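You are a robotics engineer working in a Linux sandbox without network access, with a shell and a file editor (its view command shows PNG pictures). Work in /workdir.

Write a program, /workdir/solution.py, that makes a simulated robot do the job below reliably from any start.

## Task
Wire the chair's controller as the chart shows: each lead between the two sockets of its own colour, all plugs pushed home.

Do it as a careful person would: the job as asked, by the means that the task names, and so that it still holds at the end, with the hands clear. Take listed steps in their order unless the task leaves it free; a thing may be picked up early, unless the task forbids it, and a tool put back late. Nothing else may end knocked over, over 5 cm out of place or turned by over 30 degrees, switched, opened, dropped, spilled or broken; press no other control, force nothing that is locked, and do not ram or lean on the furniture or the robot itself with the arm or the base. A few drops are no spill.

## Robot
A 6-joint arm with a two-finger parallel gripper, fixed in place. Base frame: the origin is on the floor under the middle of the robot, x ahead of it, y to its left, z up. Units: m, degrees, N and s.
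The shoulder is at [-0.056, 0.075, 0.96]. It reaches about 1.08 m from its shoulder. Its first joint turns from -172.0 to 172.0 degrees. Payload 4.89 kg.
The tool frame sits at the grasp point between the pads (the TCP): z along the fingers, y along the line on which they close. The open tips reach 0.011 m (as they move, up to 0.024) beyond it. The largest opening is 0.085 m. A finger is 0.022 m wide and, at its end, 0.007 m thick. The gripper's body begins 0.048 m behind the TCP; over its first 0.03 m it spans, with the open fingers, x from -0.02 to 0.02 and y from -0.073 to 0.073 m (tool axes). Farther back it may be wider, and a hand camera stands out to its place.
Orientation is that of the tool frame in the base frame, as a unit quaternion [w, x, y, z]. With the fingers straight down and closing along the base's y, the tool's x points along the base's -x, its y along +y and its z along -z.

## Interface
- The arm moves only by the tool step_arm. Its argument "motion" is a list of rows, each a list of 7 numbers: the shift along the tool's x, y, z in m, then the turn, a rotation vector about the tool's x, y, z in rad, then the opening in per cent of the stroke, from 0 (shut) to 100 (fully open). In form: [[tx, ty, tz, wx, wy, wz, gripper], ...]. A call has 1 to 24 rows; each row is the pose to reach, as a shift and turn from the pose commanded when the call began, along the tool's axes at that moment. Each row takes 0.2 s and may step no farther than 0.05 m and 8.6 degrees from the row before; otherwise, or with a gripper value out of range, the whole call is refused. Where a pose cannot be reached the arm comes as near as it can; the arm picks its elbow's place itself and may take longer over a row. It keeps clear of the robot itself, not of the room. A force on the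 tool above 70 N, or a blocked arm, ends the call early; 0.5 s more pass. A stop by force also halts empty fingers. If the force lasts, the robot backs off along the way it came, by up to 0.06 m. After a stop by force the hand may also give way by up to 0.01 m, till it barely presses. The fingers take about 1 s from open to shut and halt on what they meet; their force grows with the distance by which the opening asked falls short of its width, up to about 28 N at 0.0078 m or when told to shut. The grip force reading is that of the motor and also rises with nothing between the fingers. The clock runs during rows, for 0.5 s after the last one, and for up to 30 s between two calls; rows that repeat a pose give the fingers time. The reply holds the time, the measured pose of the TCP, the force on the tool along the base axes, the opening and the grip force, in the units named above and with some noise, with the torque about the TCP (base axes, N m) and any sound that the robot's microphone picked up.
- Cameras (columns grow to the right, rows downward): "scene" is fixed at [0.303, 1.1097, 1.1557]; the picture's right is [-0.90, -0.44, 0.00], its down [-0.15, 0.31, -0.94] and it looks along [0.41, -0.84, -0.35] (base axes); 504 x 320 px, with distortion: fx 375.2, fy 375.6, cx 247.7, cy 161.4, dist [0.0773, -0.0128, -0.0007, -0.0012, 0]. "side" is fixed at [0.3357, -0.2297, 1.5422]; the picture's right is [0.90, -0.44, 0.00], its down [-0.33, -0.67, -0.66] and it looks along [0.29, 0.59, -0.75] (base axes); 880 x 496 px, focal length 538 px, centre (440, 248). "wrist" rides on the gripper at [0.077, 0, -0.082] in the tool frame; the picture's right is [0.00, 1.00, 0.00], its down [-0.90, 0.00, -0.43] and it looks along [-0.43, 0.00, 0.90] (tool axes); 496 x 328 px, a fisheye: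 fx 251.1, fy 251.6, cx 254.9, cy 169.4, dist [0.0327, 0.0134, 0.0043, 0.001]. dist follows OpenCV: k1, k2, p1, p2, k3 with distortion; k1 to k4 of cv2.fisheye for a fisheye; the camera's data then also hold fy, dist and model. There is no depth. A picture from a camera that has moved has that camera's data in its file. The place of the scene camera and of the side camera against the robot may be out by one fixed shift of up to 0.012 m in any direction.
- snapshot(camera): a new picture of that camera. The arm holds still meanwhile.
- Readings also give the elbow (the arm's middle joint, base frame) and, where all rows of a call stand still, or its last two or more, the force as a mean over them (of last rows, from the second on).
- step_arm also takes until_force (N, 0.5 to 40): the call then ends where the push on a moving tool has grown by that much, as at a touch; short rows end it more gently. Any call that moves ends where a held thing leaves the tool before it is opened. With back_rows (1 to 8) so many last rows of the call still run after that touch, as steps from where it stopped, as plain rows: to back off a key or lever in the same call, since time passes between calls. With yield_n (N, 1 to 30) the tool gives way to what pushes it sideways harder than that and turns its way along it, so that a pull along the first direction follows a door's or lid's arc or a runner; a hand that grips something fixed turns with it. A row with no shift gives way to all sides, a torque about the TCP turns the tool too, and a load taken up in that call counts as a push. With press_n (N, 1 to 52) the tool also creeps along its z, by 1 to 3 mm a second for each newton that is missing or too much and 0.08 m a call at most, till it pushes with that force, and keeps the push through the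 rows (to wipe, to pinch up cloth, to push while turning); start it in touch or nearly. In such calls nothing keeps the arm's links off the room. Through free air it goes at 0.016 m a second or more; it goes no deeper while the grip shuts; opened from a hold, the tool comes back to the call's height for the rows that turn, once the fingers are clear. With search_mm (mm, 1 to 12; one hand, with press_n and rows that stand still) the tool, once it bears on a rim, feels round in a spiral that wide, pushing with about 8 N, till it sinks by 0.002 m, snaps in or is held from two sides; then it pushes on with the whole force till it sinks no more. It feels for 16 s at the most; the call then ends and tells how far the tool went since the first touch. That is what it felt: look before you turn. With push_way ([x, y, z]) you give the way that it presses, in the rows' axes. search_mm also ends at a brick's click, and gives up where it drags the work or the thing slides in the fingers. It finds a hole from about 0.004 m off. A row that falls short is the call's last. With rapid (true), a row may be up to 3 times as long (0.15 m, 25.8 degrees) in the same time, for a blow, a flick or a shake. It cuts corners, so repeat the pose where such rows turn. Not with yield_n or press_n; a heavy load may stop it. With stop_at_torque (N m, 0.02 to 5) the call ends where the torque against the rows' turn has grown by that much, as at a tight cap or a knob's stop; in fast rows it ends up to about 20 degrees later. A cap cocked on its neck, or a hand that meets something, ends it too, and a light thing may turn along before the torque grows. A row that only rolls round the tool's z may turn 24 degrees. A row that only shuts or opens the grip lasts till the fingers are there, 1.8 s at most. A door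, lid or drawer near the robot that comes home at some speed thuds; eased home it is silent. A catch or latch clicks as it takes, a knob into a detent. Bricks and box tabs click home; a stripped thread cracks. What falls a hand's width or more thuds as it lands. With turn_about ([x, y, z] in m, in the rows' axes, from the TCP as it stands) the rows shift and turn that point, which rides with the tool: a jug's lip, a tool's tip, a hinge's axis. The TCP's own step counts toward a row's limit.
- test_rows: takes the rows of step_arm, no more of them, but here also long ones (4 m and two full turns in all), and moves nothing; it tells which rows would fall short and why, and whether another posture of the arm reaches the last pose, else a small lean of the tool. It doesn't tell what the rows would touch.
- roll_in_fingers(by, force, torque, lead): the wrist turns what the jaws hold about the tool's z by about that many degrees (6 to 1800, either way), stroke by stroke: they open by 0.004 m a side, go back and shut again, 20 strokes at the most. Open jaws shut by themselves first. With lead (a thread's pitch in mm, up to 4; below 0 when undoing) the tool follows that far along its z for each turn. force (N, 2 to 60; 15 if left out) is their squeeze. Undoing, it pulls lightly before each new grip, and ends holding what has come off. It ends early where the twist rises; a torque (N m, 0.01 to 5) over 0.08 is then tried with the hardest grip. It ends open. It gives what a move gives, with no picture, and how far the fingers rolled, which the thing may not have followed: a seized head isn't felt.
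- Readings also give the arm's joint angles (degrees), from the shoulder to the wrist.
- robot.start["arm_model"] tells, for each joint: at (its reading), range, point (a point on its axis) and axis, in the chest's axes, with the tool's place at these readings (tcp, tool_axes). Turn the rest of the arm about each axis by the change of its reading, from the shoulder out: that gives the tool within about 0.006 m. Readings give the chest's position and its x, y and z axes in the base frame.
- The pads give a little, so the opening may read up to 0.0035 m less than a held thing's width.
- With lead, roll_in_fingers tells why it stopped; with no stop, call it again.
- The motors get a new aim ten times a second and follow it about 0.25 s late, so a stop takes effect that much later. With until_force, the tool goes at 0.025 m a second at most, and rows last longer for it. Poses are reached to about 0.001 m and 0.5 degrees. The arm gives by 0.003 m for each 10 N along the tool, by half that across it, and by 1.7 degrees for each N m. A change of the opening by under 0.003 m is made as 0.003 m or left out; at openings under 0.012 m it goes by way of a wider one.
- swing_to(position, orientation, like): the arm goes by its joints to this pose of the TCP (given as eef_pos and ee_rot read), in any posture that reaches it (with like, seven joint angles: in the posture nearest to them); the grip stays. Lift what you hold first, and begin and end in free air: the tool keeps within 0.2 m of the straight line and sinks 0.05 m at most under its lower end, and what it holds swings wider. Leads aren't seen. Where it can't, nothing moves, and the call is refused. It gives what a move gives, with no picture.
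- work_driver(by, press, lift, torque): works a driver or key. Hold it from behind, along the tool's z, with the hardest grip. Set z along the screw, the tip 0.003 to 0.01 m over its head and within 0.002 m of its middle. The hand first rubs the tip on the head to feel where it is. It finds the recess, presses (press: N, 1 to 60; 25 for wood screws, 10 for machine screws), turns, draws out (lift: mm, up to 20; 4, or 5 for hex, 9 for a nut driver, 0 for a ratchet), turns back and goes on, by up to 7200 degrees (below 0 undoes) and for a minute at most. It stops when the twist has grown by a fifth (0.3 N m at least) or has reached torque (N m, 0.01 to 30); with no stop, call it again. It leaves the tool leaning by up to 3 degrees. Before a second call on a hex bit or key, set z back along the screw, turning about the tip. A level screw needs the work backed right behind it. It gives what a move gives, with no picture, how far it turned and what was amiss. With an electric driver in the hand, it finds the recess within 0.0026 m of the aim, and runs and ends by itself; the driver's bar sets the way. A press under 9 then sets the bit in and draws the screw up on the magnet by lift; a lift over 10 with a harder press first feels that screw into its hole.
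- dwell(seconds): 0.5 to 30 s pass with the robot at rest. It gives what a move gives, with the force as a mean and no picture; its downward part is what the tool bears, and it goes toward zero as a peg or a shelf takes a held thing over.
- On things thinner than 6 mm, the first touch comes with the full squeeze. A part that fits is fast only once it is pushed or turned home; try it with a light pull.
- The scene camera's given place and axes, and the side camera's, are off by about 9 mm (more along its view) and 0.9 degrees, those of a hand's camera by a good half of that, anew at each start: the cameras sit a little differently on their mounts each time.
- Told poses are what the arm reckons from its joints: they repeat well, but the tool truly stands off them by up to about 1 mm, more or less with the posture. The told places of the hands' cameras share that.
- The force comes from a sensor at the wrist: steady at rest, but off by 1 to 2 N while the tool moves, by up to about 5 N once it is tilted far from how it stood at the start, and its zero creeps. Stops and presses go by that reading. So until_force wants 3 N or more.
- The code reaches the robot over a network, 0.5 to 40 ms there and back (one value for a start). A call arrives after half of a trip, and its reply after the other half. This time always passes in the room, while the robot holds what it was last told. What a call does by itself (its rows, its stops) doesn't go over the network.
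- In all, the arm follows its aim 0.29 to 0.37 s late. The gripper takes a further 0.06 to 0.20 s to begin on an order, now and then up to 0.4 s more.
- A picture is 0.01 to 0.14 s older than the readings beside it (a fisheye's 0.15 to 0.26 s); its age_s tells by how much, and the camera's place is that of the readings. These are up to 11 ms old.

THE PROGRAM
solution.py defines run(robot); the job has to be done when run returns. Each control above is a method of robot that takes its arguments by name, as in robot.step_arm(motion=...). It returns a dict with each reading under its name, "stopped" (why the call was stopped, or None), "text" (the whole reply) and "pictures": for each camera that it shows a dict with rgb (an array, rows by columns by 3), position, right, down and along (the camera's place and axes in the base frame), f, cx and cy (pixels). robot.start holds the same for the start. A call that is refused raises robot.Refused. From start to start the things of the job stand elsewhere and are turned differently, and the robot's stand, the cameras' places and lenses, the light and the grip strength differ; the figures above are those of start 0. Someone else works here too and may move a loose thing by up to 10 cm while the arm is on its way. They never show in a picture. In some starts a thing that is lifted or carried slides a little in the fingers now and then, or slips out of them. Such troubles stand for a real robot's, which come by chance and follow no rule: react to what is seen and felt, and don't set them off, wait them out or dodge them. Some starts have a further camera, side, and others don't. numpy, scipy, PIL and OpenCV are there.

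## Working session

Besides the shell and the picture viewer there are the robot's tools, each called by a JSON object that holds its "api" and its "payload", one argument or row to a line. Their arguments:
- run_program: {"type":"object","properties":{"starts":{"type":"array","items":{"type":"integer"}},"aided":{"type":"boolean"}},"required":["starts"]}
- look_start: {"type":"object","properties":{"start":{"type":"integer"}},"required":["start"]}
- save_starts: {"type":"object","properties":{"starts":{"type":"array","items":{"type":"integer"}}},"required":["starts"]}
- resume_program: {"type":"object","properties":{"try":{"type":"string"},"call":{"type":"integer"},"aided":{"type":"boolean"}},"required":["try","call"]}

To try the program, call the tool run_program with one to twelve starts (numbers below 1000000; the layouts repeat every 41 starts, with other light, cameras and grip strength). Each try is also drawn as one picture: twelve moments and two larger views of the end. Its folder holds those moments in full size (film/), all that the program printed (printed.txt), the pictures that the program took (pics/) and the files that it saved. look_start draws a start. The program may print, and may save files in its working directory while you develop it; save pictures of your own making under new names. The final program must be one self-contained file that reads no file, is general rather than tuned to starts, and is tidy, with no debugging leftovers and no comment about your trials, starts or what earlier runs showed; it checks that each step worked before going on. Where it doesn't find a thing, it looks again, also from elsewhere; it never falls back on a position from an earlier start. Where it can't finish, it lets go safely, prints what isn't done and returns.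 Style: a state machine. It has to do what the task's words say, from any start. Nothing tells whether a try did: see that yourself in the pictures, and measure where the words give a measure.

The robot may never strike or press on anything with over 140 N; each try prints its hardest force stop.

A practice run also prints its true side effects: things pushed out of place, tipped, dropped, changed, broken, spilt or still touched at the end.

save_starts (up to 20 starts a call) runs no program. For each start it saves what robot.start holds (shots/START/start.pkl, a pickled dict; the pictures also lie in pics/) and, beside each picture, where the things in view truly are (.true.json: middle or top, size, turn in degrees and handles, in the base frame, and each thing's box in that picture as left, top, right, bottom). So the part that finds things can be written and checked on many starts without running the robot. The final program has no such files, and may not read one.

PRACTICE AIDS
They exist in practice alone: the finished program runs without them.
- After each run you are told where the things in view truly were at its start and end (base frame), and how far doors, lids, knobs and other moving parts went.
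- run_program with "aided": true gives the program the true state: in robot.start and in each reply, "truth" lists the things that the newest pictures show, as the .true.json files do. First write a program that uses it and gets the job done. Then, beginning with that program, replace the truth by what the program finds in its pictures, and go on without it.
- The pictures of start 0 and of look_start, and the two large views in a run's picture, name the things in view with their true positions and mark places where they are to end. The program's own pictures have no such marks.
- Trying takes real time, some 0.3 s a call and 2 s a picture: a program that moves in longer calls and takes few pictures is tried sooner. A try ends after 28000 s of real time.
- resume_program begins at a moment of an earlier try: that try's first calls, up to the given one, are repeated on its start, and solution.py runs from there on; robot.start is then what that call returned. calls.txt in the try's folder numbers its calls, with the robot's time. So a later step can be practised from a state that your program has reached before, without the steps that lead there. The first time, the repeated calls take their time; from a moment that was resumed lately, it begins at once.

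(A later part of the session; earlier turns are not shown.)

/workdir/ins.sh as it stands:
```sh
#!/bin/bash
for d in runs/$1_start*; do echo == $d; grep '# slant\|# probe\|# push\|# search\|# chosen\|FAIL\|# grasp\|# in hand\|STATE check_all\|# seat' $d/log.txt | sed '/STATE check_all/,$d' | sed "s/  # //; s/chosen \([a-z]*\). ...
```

```bash
cd /workdir && ./ins.sh 033
```

```text
== runs/033_start105
;red;L41/5;e-0.2;slant 3;probe 5.9;push 0.0 SNAP F-27;SEAT 0.6 1.9
red;L41/5;e0.3;slant 5;probe 3.9;push 0.2 SNAP F2;push 0.2 SNAP F-2;SEAT 0.5 2.9;FAIL inspect red;push -0.1 F-4;SEAT -0.0 -0.3
yellow;L41/5;e-0.3;slant 7;probe 4.3;push 3.1 F0;e-0.3;slant 7;probe 4.3;push 2.9 F-1;e0.2;slant 7;probe 4.0;push 2.6 F0;e0.6;slant 7;probe 3.8;push 2.2 F-0;push 2.3 F-2;FAIL put_down yellow
yellow;L20/5;FAIL lost yellow;

== runs/033_start175
;yellow;L41/5;e-1.3;slant 3;probe 2.4 SNAP;push 0.9 SNAP F-25;SEAT 0.2 1.4
yellow;L41/5;e-0.4;slant 5;probe 6.9;push -0.8 SNAP F-24;SEAT 0.7 2.9;FAIL inspect yellow;push -1.0 F-29;SEAT 0.2 -0.1
red;L41/5;e0.;slant 7;probe 3.5;push -1.7 F-25;SEAT 6.3 8.7;FAIL inspect red;push 0.1 SNAP F-28;SEAT 1.5 -0.6
red;L41/5;e-0.3;slant 9;probe 4.5;push -1.1 F-28;e5.4;slant 9;probe 0.5;push -3.5 F-29;e7.7;slant 9;probe -0.5;push -3.5 F-25;SEAT 4.5 8.7;FAIL inspect red;push -1.0 SNAP F-28;SEAT 1.1 -0.4
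green;L41/5;e0.;slant 12;probe 9.5;e0.5;slant 12;probe 9.8;search 4.4;push 0.5 F-28;e2.2;slant 12;probe 7.5;push -1.3 F-0;push -1.3 F-0;seat green None;seat green None;seat green None;FAIL inspect green
green;L41/5;e-0.1;slant 12;probe 9.7;e0.9;slant 12;probe 9.6;search 4.0;push -2.0 F-27;seat green None;seat green None;seat green None;FAIL inspect green
white;L41/5;e-0.2;slant 12;probe 9.9;e-0.6;slant 12;probe 10.1;search 5.2;push -1.8 F-27;e6.3;slant 12;probe 2.5;push -1.4 F-26;SEAT -1.0 10.2;FAIL inspect white;push -6.0 SNAP F-14;SEAT 1.3 0.7
white;L41/5;FAIL put_down white;

== runs/033_start177
;yellow;L41/5;e-0.2;slant 3;probe 1.6 SNAP;push 0.4 SNAP F-26;SEAT 0.3 2.1;FAIL inspect yellow;push -0.4 F-3;SEAT 0.2 -0.1
yellow;L41/5;e-0.2;slant 5;probe 3.8;push -0.5 SNAP F2;push -0.6 SNAP F-2;SEAT 0.2 3.3;FAIL inspect yellow;push -0.7 F-4;SEAT 0.0 -0.2
red;L41/5;e1.;slant 7;probe 3.5;push 0.8 F1;push 0.7 F-2;SEAT 6.0 4.6;FAIL inspect red;push -0.3 SNAP F-3;push -0.4 SNAP F-1;SEAT -0.1 -0.1
red;L41/5;e-0.3;slant 9;probe 4.8;push 2.5 F1;push 2.5 F-2;e2.1;slant 9;probe 3.0;push 1.1 F0;push 1.0 F-2;e3.5;slant 9;probe 1.7;push 0.6 F-1;SEAT 4.0 8.7;FAIL inspect red;push -1.1 SNAP F-28;SEAT 0.0 -0.1
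green;L41/5;e-0.9;slant 12;probe 5.9;push -1.1 F-1;push -1.0 F-2;e6.2;slant 12;probe -0.0;push -0.3 F-5;e5.2;slant 12;probe -0.0;push -0.3 F-6;SEAT 4.2 11.0;FAIL inspect green;FAIL lost green;seat green None;seat green None;seat green None;FAIL inspect green
green;L41/5;e0.1;slant 12;probe 4.6;push 1.6 F6;push 1.6 F-2;e3.5;slant 12;probe 2.4;push 0.6 F0;push 0.6 F-1;e4.;slant 12;probe 1.1;push -2.4 F-36;SEAT 5.3 10.7;FAIL inspect green;push -0.7 SNAP F-4;push -0.9 SNAP F-2;SEAT -0.1 -0.3
green;L20/5;e0.3;slant 0;probe 3.6;push -0.5 SNAP F-30;SEAT -0.6 0.2
white;L41/5;e0.1;slant 5;probe 9.1;e0.5;slant 5;probe 3.9;push 0.1 SNAP F0;push 0.0 SNAP F-2;SEAT 0.2 3.7;FAIL inspect white;push -1.2 F-30;SEAT -0.2 -0.1
white;L41/5;e-0.3;slant 7;probe 4.2;push 0.6 F7;push 0.4 F-2;SEAT 5.5 -1.9;FAIL inspect white;push -1.6 SNAP F-31;SEAT 0.0 0.1
blue;L41/5;e-1.;slant 9;probe 5.1;push 0.5 F9;push 0.4 F-1;e3.2;slant 9;probe 1.8;push -3.1 F-1;push -2.9 F-2;e1.2;slant None;FAIL put_down blue
blue;L41/5;e1.1;slant 9;probe 4.1;push 2.3 F-0;push 2.3 F-1;e1.6;slant 9;probe 3.5;push 1.8 F0;push 1.8 F-1;e2.2;slant 9;probe 2.6;push 0.6 F-0;push 0.5 F-1;SEAT 3.6 7.9;FAIL inspect blue;push -1.3 SNAP F-29;SEAT 0.7 -0.2
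blue;L20/5;e-0.1;slant 0;probe 1.6;push -0.5 SNAP F-24;SEAT 0.3 -0.3;
```

```bash
cd /workdir && ls && wc -l src/*.py
```

```text
ba1.py
build.py
devlib.py
ed.py
exp.sh
ins.sh
lib.py
lint.py
mkres.py
pics
rep.sh
runs
shots
solution.py
src
start0
stress.py
stress2.py
t1.py
t10.py
t11.py
t12.py
t13.py
t14.py
t15.py
t16.py
t17.py
t18.py
t19.py
t2.py
t20.py
t21.py
t22.py
t23.py
t24.py
t25.py
t26.py
t27.py
t28.py
t29.py
t3.py
t4.py
t5.py
t6.py
t7.py
t8.py
t8b.py
t9.py
tmp
tools_sheet.py
   90 src/a_base.py
   68 src/b_view.py
  227 src/c_sockets.py
  325 src/d_plugs.py
  259 src/e_grasp.py
  137 src/f_arm.py
   48 src/y_debug.py
  493 src/z_job.py
 1647 total
```

```bash
cd /workdir && cat src/a_base.py src/e_grasp.py
```

```text
"""Wire the chair's controller: plug every lead into the two sockets of its colour.

Only the wrist camera is used. The socket frames serve as landmarks that fix both the
sockets' places and the camera's true mount. Plugs are found by colour and located by
fitting a shape model. The job itself is the state machine in class Job.
"""
import itertools

import cv2
import numpy as np
from scipy import ndimage
from scipy.optimize import least_squares, linear_sum_assignment
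from scipy.spatial.transform import Rotation

COLOURS = ('red', 'blue', 'yellow', 'green', 'white')
UP = np.array([0.0, 0.0, 1.0])

# The work, in metres.
BENCH_GUESS = 0.74            # rough height of the bench, for the first look only
SOCKET_HEIGHT = 0.0423        # socket axis over the bench
UNIT_HEIGHT = 0.085           # no unit stands taller over the bench
FRAME = (0.026, 0.022, 0.003)  # coloured frame round a socket: width, height, stroke
LABEL_FOOT = 0.0128           # where the label begins, over the socket's axis

# A plug, in its own axes: x toward the nose, y to its left, z up, from the middle of its length.
BODY = np.array([[-0.020, -0.010, -0.007], [0.010, 0.010, 0.007]])
NOSE = np.array([[0.008, -0.007, -0.0045], [0.020, 0.007, 0.0045]])
ROUNDING = (0.0024, 0.0016)    # of the body's and the nose's edges
BOOT = np.array([[-0.020, 0.0045], [-0.030, 0.0031]])  # black cone behind the body: x, radius
CORD_RADIUS = 0.0024
PLUG_WIDTH = 0.020
PLUG_HEIGHT = 0.014
LYING = 0.007                 # height of its axis when it lies on the bench
SEATED = 0.010                # its middle stands this far before the front when it is home
NOSE_DEPTH = NOSE[1, 0] - SEATED  # and the tip of its nose this far behind it
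NOSE_IN = 0.0088              # nearer to home than this, the nose is past the socket's rim
HOME_GAP = 0.0015             # a gap that the camera can tell from none
HOME_SKEW = 2                 # and such a skew, in degrees
CORD_LENGTH = 0.39            # from boot to boot

# The gripper, in metres.
STROKE = 0.085
FINGER_WIDTH = 0.022
FINGER_THICKNESS = 0.007
TIP_REACH = 0.0232            # of the nearly shut fingers beyond the TCP
WRIST_TURN = 160              # degrees that the hand may face to either side of the arm
SNAG = 4.5                    # force, in newtons, that tells of a lead caught on something


def unit(v):
    return v / (np.linalg.norm(v, axis=-1, keepdims=True) + 1e-12)


def turn(axis, degrees):
    return Rotation.from_euler(axis, degrees, degrees=True).as_matrix()


def rotvec(R):
    return Rotation.from_matrix(R).as_rotvec()


def from_rotvec(w):
    return Rotation.from_rotvec(w).as_matrix()


def hand(heading, lean):
    """Tool axes with the fingers down, leaning forward; the camera is on the near side."""
    return turn('z', heading) @ turn('y', -lean) @ np.diag([-1.0, 1.0, -1.0])


def heading_of(direction):
    return float(np.degrees(np.arctan2(direction[1], direction[0])))




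def wrapped(degrees):
    return (degrees + 180) % 360 - 180


def box_distance(points, box):
    """Distance of points from a box, less than zero inside it."""
    out = np.maximum(box[0] - points, points - box[1])
    return np.linalg.norm(np.maximum(out, 0), axis=-1) + np.minimum(out.max(-1), 0)


def grid(*runs):
    return np.array(list(itertools.product(*runs)), float)


# ---------------------------------------------------------------- choosing a grasp

PICK_OPENING = 0.028
CORD_OPENING = 0.016
LEANS = (20, 14, 26, 32, 37, 41, 44)        # of the fingers toward the plug's nose; the first is preferred
LOW = np.arange(CORD_RADIUS, 0.013, 0.003)  # heights at which a cord lies on the bench
ALOFT = np.arange(0.015, 0.05, 0.003)       # and at which it lies on a plug or hangs over it
SLANT = 8                                   # the most that a plug is meant to go in sideways, in degrees
PUSH_REACH = 0.006                          # reach to spare for the push home
CANT = 28                                   # the most that the hand rolls with a plug, in degrees
HOIST = 0.07                                # how high a plug is lifted by its cord
BLOCKED = 3.0                               # cost from which a grasp is not tried
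CAMERA = np.array([0.077, 0.0, -0.082])     # in the tool's axes


def hand_points(opening):
    """Points that outline the fingers, the knuckles and the camera, in the tool's axes."""
    points = []
    for z, inner, outer, deep in ((TIP_REACH, 0.0, FINGER_THICKNESS, 0.011), (0.012, 0.0, 0.008, 0.011),
                                  (0.0, 0.0, 0.009, 0.011), (-0.012, 0.0, 0.014, 0.013),
                                  (-0.024, 0.0, 0.032, 0.018), (-0.036, 0.01, 0.043, 0.02),
                                  (-0.05, 0.01, 0.052, 0.02), (-0.07, 0.01, 0.056, 0.02)):
        points += [(x, side * (opening / 2 + y), z) for x in (-deep, 0, deep) for side in (-1, 1)
                   for y in (inner, outer)]
    return np.concatenate([points, CAMERA + 0.02 * np.concatenate([np.eye(3), -np.eye(3)])])


class Grasp:
    """A pose of the open hand round a plug or cord, with the fingertips at a given height."""

    def __init__(self, middle, axes, floor, opening):
        self.axes, self.opening = axes, opening
        drop = FINGER_WIDTH / 2 * abs(axes[2, 0]) + (opening / 2 + FINGER_THICKNESS) * abs(axes[2, 1])
        self.tip = np.array([*middle[:2], floor + drop])
        self.place = self.tip - TIP_REACH * axes[:, 2]
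        self.up = unit(UP - axes[2, 1] * axes[:, 1])  # the way down to it lies in the fingers' plane
        self.cost = 0.0
        self.to_plug = None   # for a cord: where the plug will lie, from the fingertips


class Hold:
    """Where a plug sits in the fingers."""

    def __init__(self, plug, place, axes):
        self.colour = plug.colour
        self.offset, self.axes = (plug.place - place) @ axes, axes.T @ plug.axes

    def centred(self):
        """The same once the shutting fingers have brought the plug in line with them."""
        ahead = unit(self.axes[:, 0] * [1, 0, 1])
        self.offset = self.offset * [1, 0, 1]
        self.axes = np.array([ahead, [0, 1, 0], np.cross(ahead, [0, 1, 0])]).T
        return self

    def plug(self, place, axes):
        return Plug(self.colour, place + axes @ self.offset, axes @ self.axes, 'held')

    def tool_pose(self, place, axes):
        """The tool's pose that puts the plug at this pose."""
        tool_axes = axes @ self.axes.T
        return place - tool_axes @ self.offset, tool_axes

    def nose_pose(self, nose, heading):
        """The tool's pose that holds the plug level at this heading, with the tip of its nose here."""
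        axes = turn('z', heading)
        return self.tool_pose(nose - NOSE[1, 0] * axes[:, 0], axes)


class Scene:
    """The bench as last seen; judges where the hand can go."""

    def __init__(self, row, reach, views):
        self.row, self.reach = row, reach
        self.plugs = find_plugs(views, row)
        self.seated = [seated_plug(socket, row) for socket in row.sockets if socket.filled]
        self.views, self.maps = [], []
        for view in views:
            self.add(view)

    def add(self, view):
        self.views.append(view)
        self.maps.append(cord_maps(view, self.row, self.plugs + self.seated))

    def crowding(self, points, colours):
        """How surely a cord is at each point: one view must show it and all must allow it."""
        wanted = [COLOURS.index(colour) for colour in colours]
        allowed, shown = 1.0, 0.0
        for view, maps in zip(self.views, self.maps):
            pixels = view.project(points)
            inside = view.inside(pixels)[..., None]
            if inside.any():
                allows, shows = (view.sample(image, pixels, cv2.INTER_NEAREST)[..., wanted] for image in maps)
                allowed, shown = np.minimum(allowed, np.where(inside, allows, 1)), np.maximum(shown, shows * inside)
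        return (np.minimum(allowed, shown) * np.ones(points.shape[:-1] + (1,))).max(-1)

    def clearance(self, grasp, target):
        """Least gap between the hand, on its way down to a grasp, and the units and other plugs."""
        row = self.row
        points = grasp.place + hand_points(grasp.opening) @ grasp.axes.T
        gaps = [np.maximum(row.before(points), points[:, 2] - row.bench - UNIT_HEIGHT).min() - 0.003,
                points[-6:, 2].min() - row.bench - 0.005]
        swept = points + np.arange(0, 0.06, 0.006)[:, None, None] * grasp.up
        whole = BODY + [[-0.01, 0, 0], [0.01, 0, 0]]
        for other in self.plugs + self.seated:
            if np.linalg.norm(other.place - grasp.place) < 0.17 and np.linalg.norm(other.place - target.place) > 0.015:
                gaps.append(box_distance((swept - other.place) @ other.axes, whole).min())
        return min(gaps)

    def cords_at(self, middle, heading, xs, ys, heights, colours=COLOURS):
        """The area, in square centimetres, that cords at these heights cover of a patch of the bench."""
        cells = grid(np.arange(*xs, 0.002), np.arange(*ys, 0.002), (0,)) @ turn('z', heading).T
        points = [*middle[:2], self.row.bench] + cells + np.array(heights)[:, None, None] * UP
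        return 0.04 * ramp(self.crowding(points, colours).max(0), 0.4, 0.8).sum()

    def cords_round(self, plug, along):
        """How much cord lies on the bench where the fingers would stand, and how much above it."""
        xs, flanks = (along - 0.012, along + 0.012), ((-0.023, -0.011), (0.013, 0.025))
        low = sum(self.cords_at(plug.place, plug.heading, xs, ys, LOW) for ys in flanks)
        high = sum(self.cords_at(plug.place, plug.heading, xs, ys, ALOFT) for ys in flanks)
        return low, high + self.cords_at(plug.place, plug.heading, xs, (-0.010, 0.011), ALOFT, plug.other_colours)

    def slant_for(self, hold, socket, most=SLANT):
        """The least turn off the socket's line at which the arm can push home a plug held like this; or None."""
        row = self.row
        for slant in sorted(range(-most, most + 1), key=abs):
            place, axes = hold.nose_pose(socket.place + NOSE_DEPTH * row.into, row.heading + slant)
            if self.reach.spare(place, axes) > PUSH_REACH:
                points = place + hand_points(PLUG_WIDTH) @ axes.T
                return slant if row.before(points[points[:, 2] < row.bench + UNIT_HEIGHT]).min() > 0.001 else None
        return None

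    def plug_grasp(self, plug, socket):
        """The plainest grasp of a plug that is clear, within reach and fit for its socket; or None."""
        best = None
        pitch = turn('y', -np.degrees(np.arcsin(plug.axes[2, 0])))
        cant = np.clip(0.7 * plug.roll, -CANT, CANT) * (20 < abs(plug.roll) < 65)  # toward a plug on its edge
        for along, penalty in ((-0.005, 0.0), (-0.009, 0.2), (-0.013, 0.6)):
            low, high = self.cords_round(plug, along)
            rise = 0.0055 if low > 0.08 else 0.0012
            floor = self.row.bench + 0.0005 if cant else max(plug.underside + 0.0012, self.row.bench + rise)
            for lean, yaw, roll in itertools.product(LEANS, (0, -12, 12, -24, 24), (0, -10, 10, -18, 18)):
                cost = (penalty + 0.3 * (low > 0.08) + BLOCKED * min(high / 0.25, 1.5)
                        + abs(lean - 20) / 30 + abs(yaw) / 20 + abs(roll) / 10)
                if best and cost >= best.cost:
                    continue
                axes = turn('z', plug.heading + yaw) @ turn('x', cant + roll) @ pitch @ hand(0, lean)
                opening = PICK_OPENING + 0.00045 * abs(yaw) + 0.00025 * abs(roll)
                grasp = Grasp(plug.place + along * plug.axes[:, 0], axes, floor, opening)
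                slant = self.slant_for(Hold(plug, grasp.place, axes).centred(), socket)
                if slant is not None and self.reach.spare(grasp.place, axes) > 0.004:
                    grasp.cost = cost + abs(slant) / 5 + max(0.003 - self.clearance(grasp, plug), 0) / 0.001
                    grasp.info = dict(cant=round(float(cant)), slant=float(slant), along=along, lean=lean, yaw=yaw, roll=roll, low=round(float(low), 2), high=round(float(high), 2))  #D
                    if not best or grasp.cost < best.cost:
                        best = grasp
        return best

    def cord_grasp(self, plug, cord, tries):
        """A clear grasp of the cord near its plug, farther back the more tries have failed; or None."""
        row, best = self.row, None
        patch = grid(np.arange(-0.012, 0.013, 0.003), np.arange(-0.008, 0.009, 0.002), (0,))
        for k in range(2, 25):
            point, ahead = cord[k], unit(cord[k - 2] - cord[k + 2])
            if abs(ahead[2]) > 0.75 or cord_shown(plug.colour, cord[None, k:k + 3], self.views).mean() < 0.5:
                continue
            heading, floor = heading_of(ahead), max(row.bench + 0.0006, point[2] - 0.014)
            heights = floor - row.bench + np.r_[LOW, ALOFT]
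            beside = sum(self.cords_at(point, heading, (-0.013, 0.013), ys, heights)
                         for ys in ((-0.017, -0.005), (0.007, 0.019)))
            between = sum(cord_shown(colour, point + patch[None] @ turn('z', heading).T, self.views).mean()
                          for colour in plug.other_colours if colour != 'white')
            between += 0.3 * self.cords_at(point, heading, (-0.013, 0.013), (-0.005, 0.006), heights,
                                           plug.other_colours)
            for lean, back in itertools.product((10, 0, 20, 30), (0, 180)):
                grasp = Grasp(point, hand(heading + back, lean), floor, CORD_OPENING)
                facing = abs(wrapped(heading + back - row.heading))
                room = self.clearance(grasp, plug)
                if self.reach.spare(grasp.place, grasp.axes) > 0.004 and facing < 120 and room > -0.003:
                    grasp.cost = (4 * beside + 40 * between + abs(k - 3 - 4 * (tries % 3)) / 8 + abs(lean - 10) / 40
                                  + facing / 200 + max(0.003 - room, 0) / 0.001)
                    grasp.to_plug = (k * LINK - BOOT[1, 0]) * unit(ahead * [1, 1, 0])
                    grasp.info = dict(k=k, lean=lean, back=back, z=round(float(point[2] - row.bench), 3), cords=round(float(beside), 2), between=round(float(between), 3))  #D
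                    if not best or grasp.cost < best.cost:
                        best = grasp
        return best

    def way_out(self, plug, grasp):
        """The hand's poses that take a plug, held by its cord, to where the fingers have room round it.

        The plug is hoisted nose down, so that other cords slide off it, and laid down farther back;
        one that points away from the units is turned toward them."""
        row = self.row
        anchors = [s.place for s in row.sockets if s.colour == plug.colour and s.filled]
        heading = heading_of(grasp.to_plug)
        facing = wrapped(heading - row.heading)
        left = turn('z', heading)[:, 1]

        def landing(move):
            return Grasp(grasp.tip + move[:3], turn('z', move[3]) @ grasp.axes, row.bench + 0.005, CORD_OPENING)

        def cost(move):
            shift, down = move[:3], landing(move)
            there = Plug(plug.colour, down.tip + turn('z', move[3]) @ grasp.to_plug, turn('z', heading + move[3]))
            low, high = self.cords_round(there, -0.005)
            near = [np.linalg.norm(p.place - there.place) for p in self.plugs if p is not plug]
            return (10 * high + 1.5 * low + 10 * np.linalg.norm(shift) + 8 * abs(shift @ left)
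                    + max(abs(facing + move[3]) - 60, 0) / 10 + abs(move[3]) / 60
                    + 100 * max(0.055 - min(near, default=1), 0)
                    + 100 * max(0.075 - row.before(there.place), row.before(there.place) - 0.23, 0)
                    + 100 * sum(max(np.linalg.norm(a - there.place) - 0.3, 0) for a in anchors)
                    + 500 * max(0.003 - self.clearance(down, plug), 0)
                    + 200 * max(0.01 - self.reach.spare(down.place, down.axes), 0))

        turns = [0] if abs(facing) < 60 else -np.sign(facing) * np.array([0, 35, 70])
        moves = grid((-0.04, -0.055, -0.07, -0.09, -0.11), np.arange(-0.06, 0.061, 0.015), (0,), turns)
        moves[:, :3] = moves[:, :3] @ turn('z', row.heading + np.clip(facing, -60, 60)).T
        move = min(moves, key=cost)
        dbg('way out', move)  #D
        way = []
        for share, height, tipped in ((0.3, HOIST, 0.5), (0.7, HOIST, 0.5)):
            for tip in np.linspace(tipped, -0.3, 9):
                axes = turn('z', share * move[3]) @ from_rotvec(tip * left) @ grasp.axes
                up = Grasp(grasp.tip + share * move[:3], axes, max(grasp.tip[2], row.bench + height), 0.0)
                if self.reach.spare(up.place, axes) > 0.01:
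                    break
            way.append(up)
        return [(pose.place, pose.axes) for pose in way + [landing(move)]]

    def way_over(self, plug, grasp):
        """The hand's pose that tips a plug, gripped where it lies on its side, past its balance."""
        tipped = [from_rotvec(roll * plug.axes[:, 0]) @ grasp.axes for roll in (-0.85, 0.85)]
        poses = [Grasp(grasp.tip, axes, self.row.bench + 0.012, PICK_OPENING) for axes in tipped]
        pose = max(poses, key=lambda p: min(self.reach.spare(p.place, p.axes), self.clearance(p, plug)))
        return pose.place, pose.axes


def cover_cost(sockets, plugs, row):
    """How badly a lead that hangs between these two sockets would lie in the way of these plugs."""
    a, b = (row.along(socket.place) for socket in sockets)
    half = abs(b - a) / 2
    deep = np.sqrt(max(2 * (0.975 * CORD_LENGTH / np.pi) ** 2 - half ** 2, 0))
    t = np.linspace(0, np.pi, 40)
    along = np.r_[a, b, (a + b) / 2 + half * np.cos(t) * (1 + 0.25 * np.sin(t))]
    before = np.r_[0.02, 0.02, 0.04 + 0.9 * deep * np.sin(t)]
    cost = 0.0
    for plug in plugs:
        gap = np.hypot(along - row.along(plug.place), before - row.before(plug.place))
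        cost += (np.exp(-(gap / 0.035) ** 2) * np.where(before < 0.09, 2, 1)).max()
    return cost


def next_colours(plugs, row):
    """The unfinished colours, in the order that leaves the fewest plugs under finished leads."""
    sockets = {c: [s for s in row.sockets if s.colour == c] for c in COLOURS}
    left = [c for c in COLOURS if not all(s.filled for s in sockets[c])]
    costs = {(a, b): cover_cost(sockets[a], [p for p in plugs if p.colour == b], row) for a in left for b in left}
    order = min(itertools.permutations(left), key=lambda o: sum(costs[pair] for pair in itertools.combinations(o, 2)))
    return sorted(order, key=lambda c: not any(s.filled for s in sockets[c]))
```

```bash
cd /workdir && cat src/z_job.py
```

```text
# ---------------------------------------------------------------- the job

class Job:
    """The state machine: each state is a method that returns the next state, or None at the end.

    Once:               survey > measure
    For each plug:      scan > choose > approach > take > carry > align > insert > push > release > inspect
    At the end:         check_all > finish
    An awkward plug:    pull_out or follow_cord > hoist; roll_over
    After trouble:      withdraw, put_down, lost, regrip; give_up after too many setbacks
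    """

    MOST_SETBACKS = 60

    # Passes over the bench: the stops along the row, and how far before and above the sockets.
    SWEEPS = (((-0.3, -0.1, 0.1, 0.3), 0.125, 0.17),
              ((-0.42, -0.14, 0.14, 0.42), 0.23, 0.15),
              ((-0.36, -0.18, 0, 0.18, 0.36), 0.04, 0.11))

    def __init__(self, robot):
        self.arm = Arm(robot)
        self.row = None
        self.scene = self.socket = self.plug = self.cord = self.grasp = self.hold = None
        self.way_back = []
        self.slant = self.pushes = self.setbacks = 0
        self.lookouts = [((0.57, 0.28, 0.97), 35), ((0.50, 0.15, 0.97), 40), ((0.55, 0.45, 0.97), 35),
                         ((0.62, 0.25, 1.00), 25), ((0.42, 0.25, 0.95), 45)]

    def run(self):
        state = self.survey
        try:
            while state:
                log('STATE', state.__name__, self.arm.reply['time_s'])  #D
                state = state()
        except self.arm.robot.Refused:
            log('REFUSED')  #D
            self.give_up()

    @property
    def high(self):
        """The height at which the fingertips pass over everything."""
        return self.row.bench + UNIT_HEIGHT + 0.02

    def survey(self):
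        """Find the row of sockets from afar, trying one lookout after another."""
        if not self.lookouts:
            return self.give_up
        place, lean = self.lookouts.pop(0)
        self.arm.move(np.array(place), hand(0, lean))
        places = sockets_in_line(spot_sockets(self.arm.look(), BENCH_GUESS + SOCKET_HEIGHT))
        if len(places) < 5:
            return self.survey
        self.row = Row(places)
        return self.measure

    def measure(self):
        """See the sockets from close by and from several sides: their exact places and their colours."""
        arm, row = self.arm, self.row
        middle = np.median(row.along(row.places))
        views = []
        for across in (0.30, 0.15, 0, -0.15, -0.30):
            arm.move(row.point(middle + across, 0.055, 0.075), hand(row.heading, 40))
            views.append(arm.look())
        if not row.collect(views):
            return self.survey
        middle = np.median(row.along(row.places))
        for across, before, above, yaw, lean in ((-0.07, 0.05, 0.075, 40, 30), (0.07, 0.05, 0.075, -40, 30),
                                                 (0, 0.06, 0.095, 0, 62), (0, 0.05, 0.075, 0, 5)):
            arm.move(row.point(middle + across, before, above), hand(row.heading + yaw, lean))
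            views.append(arm.look())
        misfit = row.adjust(views, arm.mount)
        dbg('misfit', misfit, arm.mount * 1e3, row.middle)  #D
        if misfit > 0.5 or not row.name_colours(views):
            return self.survey
        EXTRA['row'] = dict(places=row.places, sockets=[(s.colour, s.place) for s in row.sockets])  #D
        return self.scan

    def overview(self, stops, before, above):
        """Pictures of the bench from above, at these stops along the row."""
        arm, row = self.arm, self.row
        arm.opening = STROKE
        middle = np.mean([row.along(socket.place) for socket in (row.sockets[0], row.sockets[-1])])
        views = []
        for across in sorted(middle + np.array(stops), reverse=bool(row.along(arm.place) > middle)):
            arm.travel(*arm.within_reach(row.point(across, before, above), row.heading, 0), self.high)
            views.append(arm.look())
        return views

    def scan(self):
        """Find the loose plugs; look again from elsewhere while some are missing."""
        row = self.row
        empty = sum(not socket.filled for socket in row.sockets)
        if self.arm.tugged:             # plugs that were home may have come loose
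            self.arm.tugged = False
            for socket in row.sockets:
                socket.latched = min(socket.latched, 1)
            return self.check_all
        if not empty:
            return self.check_all
        views = []
        for sweep in self.SWEEPS:
            views += self.overview(*sweep)
            self.scene = Scene(row, self.arm.reach, views)
            dbg('found', len(self.scene.plugs), 'of', empty, [(p.colour, round(float(p.score), 2)) for p in self.scene.plugs if p.score < 0.6])  #D
            if len(self.scene.plugs) == empty:
                break
        return self.choose

    def choose(self):
        """Pick the next plug: one that is free, and whose cord will not come to lie on others."""
        row, scene = self.row, self.scene
        options = []
        for rank, colour in enumerate(next_colours(scene.plugs, row)):
            plugs = sorted((p for p in scene.plugs if p.colour == colour), key=lambda p: row.along(p.place))
            sockets = [s for s in row.sockets if s.colour == colour and not s.filled]
            if len(sockets) == 1 and not plugs:
                options.append((1.5 * rank + 0.7 * sockets[0].tries - BLOCKED, None, sockets[0], None))
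            if len(plugs) < len(sockets):
                sockets.sort(key=lambda s: sum(np.linalg.norm(s.place - p.place) for p in plugs))
            for plug, socket, outward in zip(plugs, sockets, (-1, 1)):
                grasp = scene.plug_grasp(plug, socket)
                cost = min(grasp.cost, BLOCKED) if grasp else BLOCKED
                if len(sockets) == 1:
                    cost -= BLOCKED
                else:
                    cost += 2 * ramp(outward * (row.along(plug.place) - row.along(socket.place)), 0.0, 0.1)
                    cost += 2 * (len(plugs) == 1)
                options.append((cost + 1.5 * rank + 0.7 * socket.tries, plug, socket, grasp))
                dbg('option', colour, plug.place, round(plug.heading), round(options[-1][0], 2), grasp and grasp.info, truth_err(plug))  #D
        if not options:
            self.socket = next(socket for socket in row.sockets if not socket.filled)
            return self.retry('was not found', self.check_all, weight=9)
        _, self.plug, self.socket, self.grasp = min(options, key=lambda option: option[0])
        dbg('chosen', self.socket.colour, self.plug and (fmt(self.plug.place), round(self.plug.heading)), 'to', self.socket.place)  #D
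        return self.approach if self.plug else self.follow_cord

    def retry(self, why, state=None, weight=1):
        """Report and count a setback; go on with this state or with a fresh look at the bench."""
        print(f'A {self.socket.colour} plug {why}.')
        dbg('FAIL', caller(), self.socket and self.socket.colour)  #D
        self.socket.tries += 1
        self.setbacks += weight
        return self.give_up if self.setbacks > self.MOST_SETBACKS else state or self.scan

    def approach(self):
        """Look at the plug from close by, and settle how to take it."""
        arm, scene, plug = self.arm, self.scene, self.plug
        arm.opening = 0.05
        if self.grasp:
            arm.travel(self.grasp.place + 0.062 * UP - 0.012 * plug.axes[:, 0], self.grasp.axes, self.high)
        else:
            facing = np.clip(wrapped(plug.heading - self.row.heading), -60, 60)
            over = np.array([*(plug.place - 0.025 * self.row.into)[:2], self.high + 0.012])
            arm.travel(*arm.within_reach(over, self.row.heading + facing, 10), self.high)
        view = arm.look()
        seen = locate_loose(plug, view, scene.views, self.row)
        dbg('hover', seen and (round(float(seen.score), 2), fmt(seen.place), 'roll', round(float(seen.roll)), truth_err(seen)))  #D
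        moved = not seen or (np.linalg.norm(seen.place - plug.place) > 0.006
                             and seen.place[2] < self.row.bench + LYING + 0.002)
        if moved and self.socket.doubts < 2:
            self.socket.doubts += 1
            return self.retry('is not where it was seen')
        self.socket.doubts = 0
        if not seen:
            return self.follow_cord if self.other_socket.filled else self.pull_out
        scene.plugs[scene.plugs.index(plug)] = self.plug = seen
        scene.add(view)
        self.grasp = scene.plug_grasp(seen, self.socket)
        dbg('grasp', self.grasp and (round(self.grasp.cost, 2), self.grasp.info))  #D
        if self.grasp and self.grasp.cost < BLOCKED and self.socket.misses < 2:
            return self.take
        return self.pull_out

    @property
    def other_socket(self):
        return next(s for s in self.row.sockets if s.colour == self.socket.colour and s is not self.socket)

    def follow_cord(self):
        """Find a plug that cannot be made out by following the cord from the lead's seated end."""
        row = self.row
        if self.plug:
            self.scene = Scene(row, self.arm.reach, [view for sweep in self.SWEEPS for view in self.overview(*sweep)])
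        self.cord = trace_cord(seated_plug(self.other_socket, row), CORD_LENGTH, self.scene.views, row)[::-1]
        self.plug = plug_at_end(self.socket.colour, self.cord)
        self.scene.plugs = [plug for plug in self.scene.plugs if plug.colour != self.socket.colour]
        dbg('end of cord', self.plug.place, self.plug.axes[:, 0], truth_err(self.plug))  #D
        if np.linalg.norm(self.plug.place - self.socket.place) < 0.025 and self.socket.misses < 2:
            self.socket.misses += 1
            return self.retry('seems to be at its socket already', self.inspect)
        return self.hoist

    def descend(self, grasp):
        """Lower the open fingers to a grasp, feeling the way; by how much they fell short."""
        arm = self.arm
        arm.opening = grasp.opening
        above = grasp.place + 0.055 * grasp.up
        over = above + max(arm.place[2] - above[2] - 0.005, 0) * UP
        if arm.move(over, grasp.axes, rest=2) and arm.move(above, grasp.axes, rest=2):
            arm.move(grasp.place, grasp.axes, until_force=5)
        dbg('short', (arm.place - grasp.place) * 1e3)  #D
        return np.linalg.norm(arm.place - grasp.place)

    def let_go(self, opening=PICK_OPENING + 0.002):
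        """Open the fingers just enough, and rise."""
        self.arm.grip(max(opening, self.arm.width))
        self.arm.shift(0.05 * UP, step=0.02)

    def pull_out(self):
        """Find the cord of a plug that the fingers cannot get at."""
        self.cord = trace_cord(self.plug, 0.135, self.scene.views, self.row)
        return self.hoist

    def hoist(self):
        """Lift the plug by its cord and lay it down in the open."""
        arm, scene = self.arm, self.scene
        self.socket.misses = 0
        grasp = scene.cord_grasp(self.plug, self.cord, self.socket.tries)
        if not grasp:
            return self.retry('cannot be got at, nor can its cord')
        dbg('pull', grasp.cost, grasp.info)  #D
        way = scene.way_out(self.plug, grasp)
        if self.descend(grasp) < 0.007:
            arm.grip(0.0)
            peek(self.arm, 'cord')  #D
            if 0.001 < arm.width < 0.012:
                for pose in way:
                    if not arm.tow(*pose):
                        arm.tow(grasp.place + 0.003 * UP, grasp.axes)
                        break
                    peek(self.arm, 'hoist')  #D
        self.let_go(CORD_OPENING)
        return self.retry('lay awkwardly and had to be moved by its cord')

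    def take(self):
        """Grip the plug by its flanks."""
        arm = self.arm
        if self.descend(self.grasp) < 0.007:
            arm.grip(0.0)
            if abs(arm.width - PLUG_WIDTH) < 0.002:
                self.hold = Hold(self.plug, arm.place, arm.axes).centred()
                self.pushes = 0
                peek(self.arm, 'grip')  #D
                return self.carry
            if abs(arm.width - PLUG_HEIGHT) < 0.002:
                return self.roll_over
        peek(self.arm, 'badgrip')  #D
        self.let_go()
        self.socket.misses += 1
        return self.retry('was missed by the fingers')

    def roll_over(self):
        """Tip a plug that lies on its side onto its face."""
        arm = self.arm
        arm.tow(arm.place + 0.02 * UP, arm.axes)
        arm.tow(*self.scene.way_over(self.plug, self.grasp))
        peek(self.arm, 'roll')  #D
        arm.grip(PICK_OPENING)
        arm.shift(-0.03 * arm.axes[:, 2])
        self.let_go()
        self.socket.misses += 1
        return self.retry('lay on its side and had to be tipped over')

    @property
    def held(self):
        """The plug in the fingers, where it is now."""
        return self.hold.plug(self.arm.place, self.arm.axes)

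    @property
    def holding(self):
        return self.arm.width > PLUG_WIDTH - 0.004

    @property
    def gap(self):
        """How far the held plug is from home."""
        return self.row.before(self.held.place) - SEATED

    def at_socket(self, gap, above=0.0):
        """The tool's pose that holds the plug in line with its socket, so far from home."""
        nose = self.socket.place + (NOSE_DEPTH - gap) * self.row.into + above * UP
        return self.hold.nose_pose(nose, self.row.heading + self.slant)

    def carry(self):
        """Bring the plug before its socket, over the leads that are already in."""
        arm, plug = self.arm, self.plug
        place = self.held.place
        over_nose = self.scene.cords_at(plug.place, plug.heading, (0.006, 0.026), (-0.016, 0.017), ALOFT,
                                        plug.other_colours)
        if over_nose > 0.2:             # draw it out from under that cord first
            dbg('back out')  #D
            place = place - 0.035 * unit(plug.axes[:, 0] * [1, 1, 0]) + 0.002 * UP
        lifted = np.array([*(place - 0.008 * self.row.into)[:2], self.socket.place[2] + 0.025])
        poses = [self.hold.tool_pose(point, self.held.axes) for point in (place, lifted)]
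        self.way_back, self.slant = [], 0
        for pose in poses + [self.at_socket(0.028, 0.025), self.at_socket(0.017)]:
            free = np.linalg.norm(arm.place - pose[0]) < 0.002 or arm.tow(*pose)
            if not self.holding:
                return self.lost
            if not free:
                return self.put_down
            self.way_back.insert(0, pose)
        return self.align

    def align(self):
        """See how the plug sits in the fingers, and line it up with the socket."""
        arm = self.arm
        self.hold.centred()
        expected = self.held  #D
        seen = locate_held(self.held, arm.look(), arm.width)
        if not seen:
            arm.tow(*self.at_socket(0.028, 0.015))
            seen = locate_held(self.held, arm.look(), arm.width)
            dbg('FAIL unseen in hand', bool(seen))  #D
        if seen:
            dbg('in hand', seen.score, (seen.place - expected.place) @ expected.axes * 1e3, np.degrees(rotvec(expected.axes.T @ seen.axes)), truth_err(seen))  #D
            self.hold = Hold(seen, arm.place, arm.axes)
        self.slant = self.scene.slant_for(self.hold, self.socket, SLANT + 3)
        dbg('slant', self.slant)  #D
        if self.slant is None:
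            return self.put_down
        arm.move(*self.at_socket(0.015), rest=2)
        return self.insert if self.holding else self.lost

    def insert(self):
        """Feel the nose into the socket."""
        arm = self.arm
        self.pushes += 1
        arm.snapped = False
        arm.move(*self.at_socket(-0.002), until_force=12)
        dbg('probe gap', self.gap * 1e3, arm.snapped)  #D
        if self.holding and self.gap > NOSE_IN and self.pushes > 1:
            peek(self.arm, 'rim')  #D
            arm.send([(arm.place, arm.axes)] * 4, press_n=9, search_mm=4, push_way=(self.row.into @ arm.axes).tolist())
            dbg('search gap', self.gap * 1e3, arm.snapped)  #D
            if self.holding and not arm.snapped:
                nose = self.held.points(np.array([NOSE[1, 0], 0, 0]))
                arm.move(*self.hold.nose_pose(nose - 0.002 * self.row.into, self.row.heading + self.slant))
        if not self.holding:
            return self.lost
        return self.push if self.gap <= NOSE_IN else self.withdraw

    def push(self):
        """Push the plug firmly against its stop, till it goes no farther; it snaps shortly before."""
        arm = self.arm
        for force in (32, 20, 20):
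            gap = self.gap
            arm.shift((gap + 0.011) * self.row.into, until_force=force)
            dbg('push gap', self.gap * 1e3, arm.snapped, arm.force)  #D
            if not (self.holding and arm.stopped) or gap - self.gap < 0.0015:
                break
        if not self.holding:
            return self.lost
        home = arm.snapped or self.socket.latched or (self.pushes > 2 and self.gap < HOME_GAP)
        return self.release if home else self.withdraw

    def withdraw(self):
        """Back out after a push that did not get home."""
        peek(self.arm, 'nosnap')  #D
        self.arm.shift((self.gap - 0.017) * self.row.into, until_force=22)
        dbg('withdrawn', self.gap * 1e3)  #D
        if not self.holding:
            return self.lost
        if self.gap < 0.005:
            return self.release
        return self.align if self.pushes < 4 else self.put_down

    def put_down(self):
        """Lay the plug back where it came from, to take it afresh."""
        arm = self.arm
        peek(self.arm, 'putdown')  #D
        for pose in self.way_back[:-1]:
            if not arm.tow(*pose):
                break
        arm.shift((self.row.bench + LYING - self.held.place[2]) * UP, until_force=4)
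        self.let_go()
        self.socket.misses += 1
        return self.retry('was put down, to be taken afresh')

    def lost(self):
        """The plug has left the fingers."""
        peek(self.arm, 'lost')  #D
        self.let_go()
        near = np.linalg.norm(self.arm.place - self.socket.place) < 0.1
        return self.retry('has left the fingers', self.inspect if near else self.scan)

    def release(self):
        """Ease the push, let go and rise clear."""
        arm, row = self.arm, self.row
        push = -arm.force @ row.into
        if push > 4:
            arm.shift(-(push - 2) * 0.00016 * row.into)
        self.let_go()
        self.socket.latched += 1
        self.socket.misses = 0
        return self.inspect

    def look_at(self, socket):
        """The plug in this socket, looked for from up to three sides; or None."""
        arm, row = self.arm, self.row
        arm.opening = 0.05
        for yaw in (0, 30, -30):
            place = socket.place - 0.035 * turn('z', yaw) @ row.into + 0.075 * UP
            arm.travel(*arm.within_reach(place, row.heading + yaw, 12), self.high - 0.015)
            seen = locate_seated(socket, arm.look(), row)
            dbg('seat', socket.colour, seen and (round(float(seen.score), 2), 'gap', float(round(1e3 * (row.before(seen.place) - SEATED), 1)), round(seen.heading - row.heading, 1), truth_err(seen)))  #D
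            if seen or not socket.latched:
                break
        if not seen:
            socket.latched = 0
        return seen

    def is_home(self, plug, socket):
        """A plug is home if it was pushed till it latched and shows neither gap nor skew.

        Each further push settles doubts."""
        if not plug or not socket.latched:
            return False
        return (abs(self.row.before(plug.place) - SEATED) < min(socket.latched, 2) * HOME_GAP
                and abs(plug.heading - self.row.heading) < socket.latched * HOME_SKEW)

    def inspect(self):
        """See whether the plug is home; one that sticks out is gripped again."""
        self.plug = self.look_at(self.socket)
        self.socket.filled = self.is_home(self.plug, self.socket)
        if self.socket.filled:
            return self.scan
        return self.retry('is not home', self.regrip if self.plug and self.socket.misses < 2 else self.scan)

    def regrip(self):
        """Take hold of a plug that sticks in its socket."""
        arm, row = self.arm, self.row
        plug = Plug(self.plug.colour, self.socket.place - row.before(self.plug.place) * row.into, row.axes)
        underside = plug.place[2] - LYING
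        opening = PICK_OPENING + 0.0008 * min(abs(self.plug.heading - row.heading), 12)
        for back, lean in itertools.product((0.007, 0.013), LEANS):
            grasp = Grasp(plug.place - back * row.into, hand(row.heading, lean), underside + 0.001, opening)
            slant = self.scene.slant_for(Hold(plug, grasp.place, grasp.axes), self.socket)
            if slant == 0:
                break
        self.slant = slant or 0
        if self.descend(Grasp(grasp.tip, turn('z', self.slant) @ grasp.axes, underside + 0.001, opening)) < 0.005:
            arm.grip(0.0)
            if abs(arm.width - PLUG_WIDTH) < 0.002:
                self.hold = Hold(plug, arm.place, arm.axes).centred()
                self.pushes = 1
                self.way_back = [self.at_socket(gap) for gap in (0.03, 0.09, 0.09)]
                arm.snapped = False
                return self.push
        self.socket.misses += 1
        return self.lost

    def check_all(self):
        """Look at every socket once more."""
        for socket in self.row.sockets:
            seen = self.look_at(socket)
            if socket.filled and not seen:
                print(f'A {socket.colour} plug is no longer seen in its socket.')
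            socket.filled = self.is_home(seen, socket)
            if seen and not socket.filled:
                self.socket = socket
                return self.retry('may have come loose', self.inspect)
        return self.finish if all(socket.filled for socket in self.row.sockets) else self.scan

    def retreat(self):
        """Take the hand up and back, clear of the work."""
        self.arm.opening = max(self.arm.opening, 0.05)
        self.arm.shift((self.high + 0.05 - self.arm.tip[2]) * UP - 0.08 * self.row.into)

    def finish(self):
        self.retreat()
        print('All leads are wired.')
        print(self.setbacks, round(self.arm.reply['time_s']))  #D

    def give_up(self):
        """Set down whatever is held, rise clear and tell what is left to do."""
        if not (self.row and self.row.sockets):
            print('Not done: the sockets were not found, so no lead is wired.')
            return
        if self.arm.opening == 0:
            self.arm.shift((self.row.bench - self.arm.tip[2]) * UP, until_force=4)
            self.let_go()
        self.retreat()
        left = [socket.colour for socket in self.row.sockets if not socket.filled]
        print('Not done: no plug is surely home in these sockets:', ', '.join(left))


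def run(robot):
    try:  #D
        Job(robot).run()  #D
    except Exception:  #D
        import traceback; log(traceback.format_exc()); print('CRASH')  #D
    dump()  #D
    return  #D
    Job(robot).run()
```

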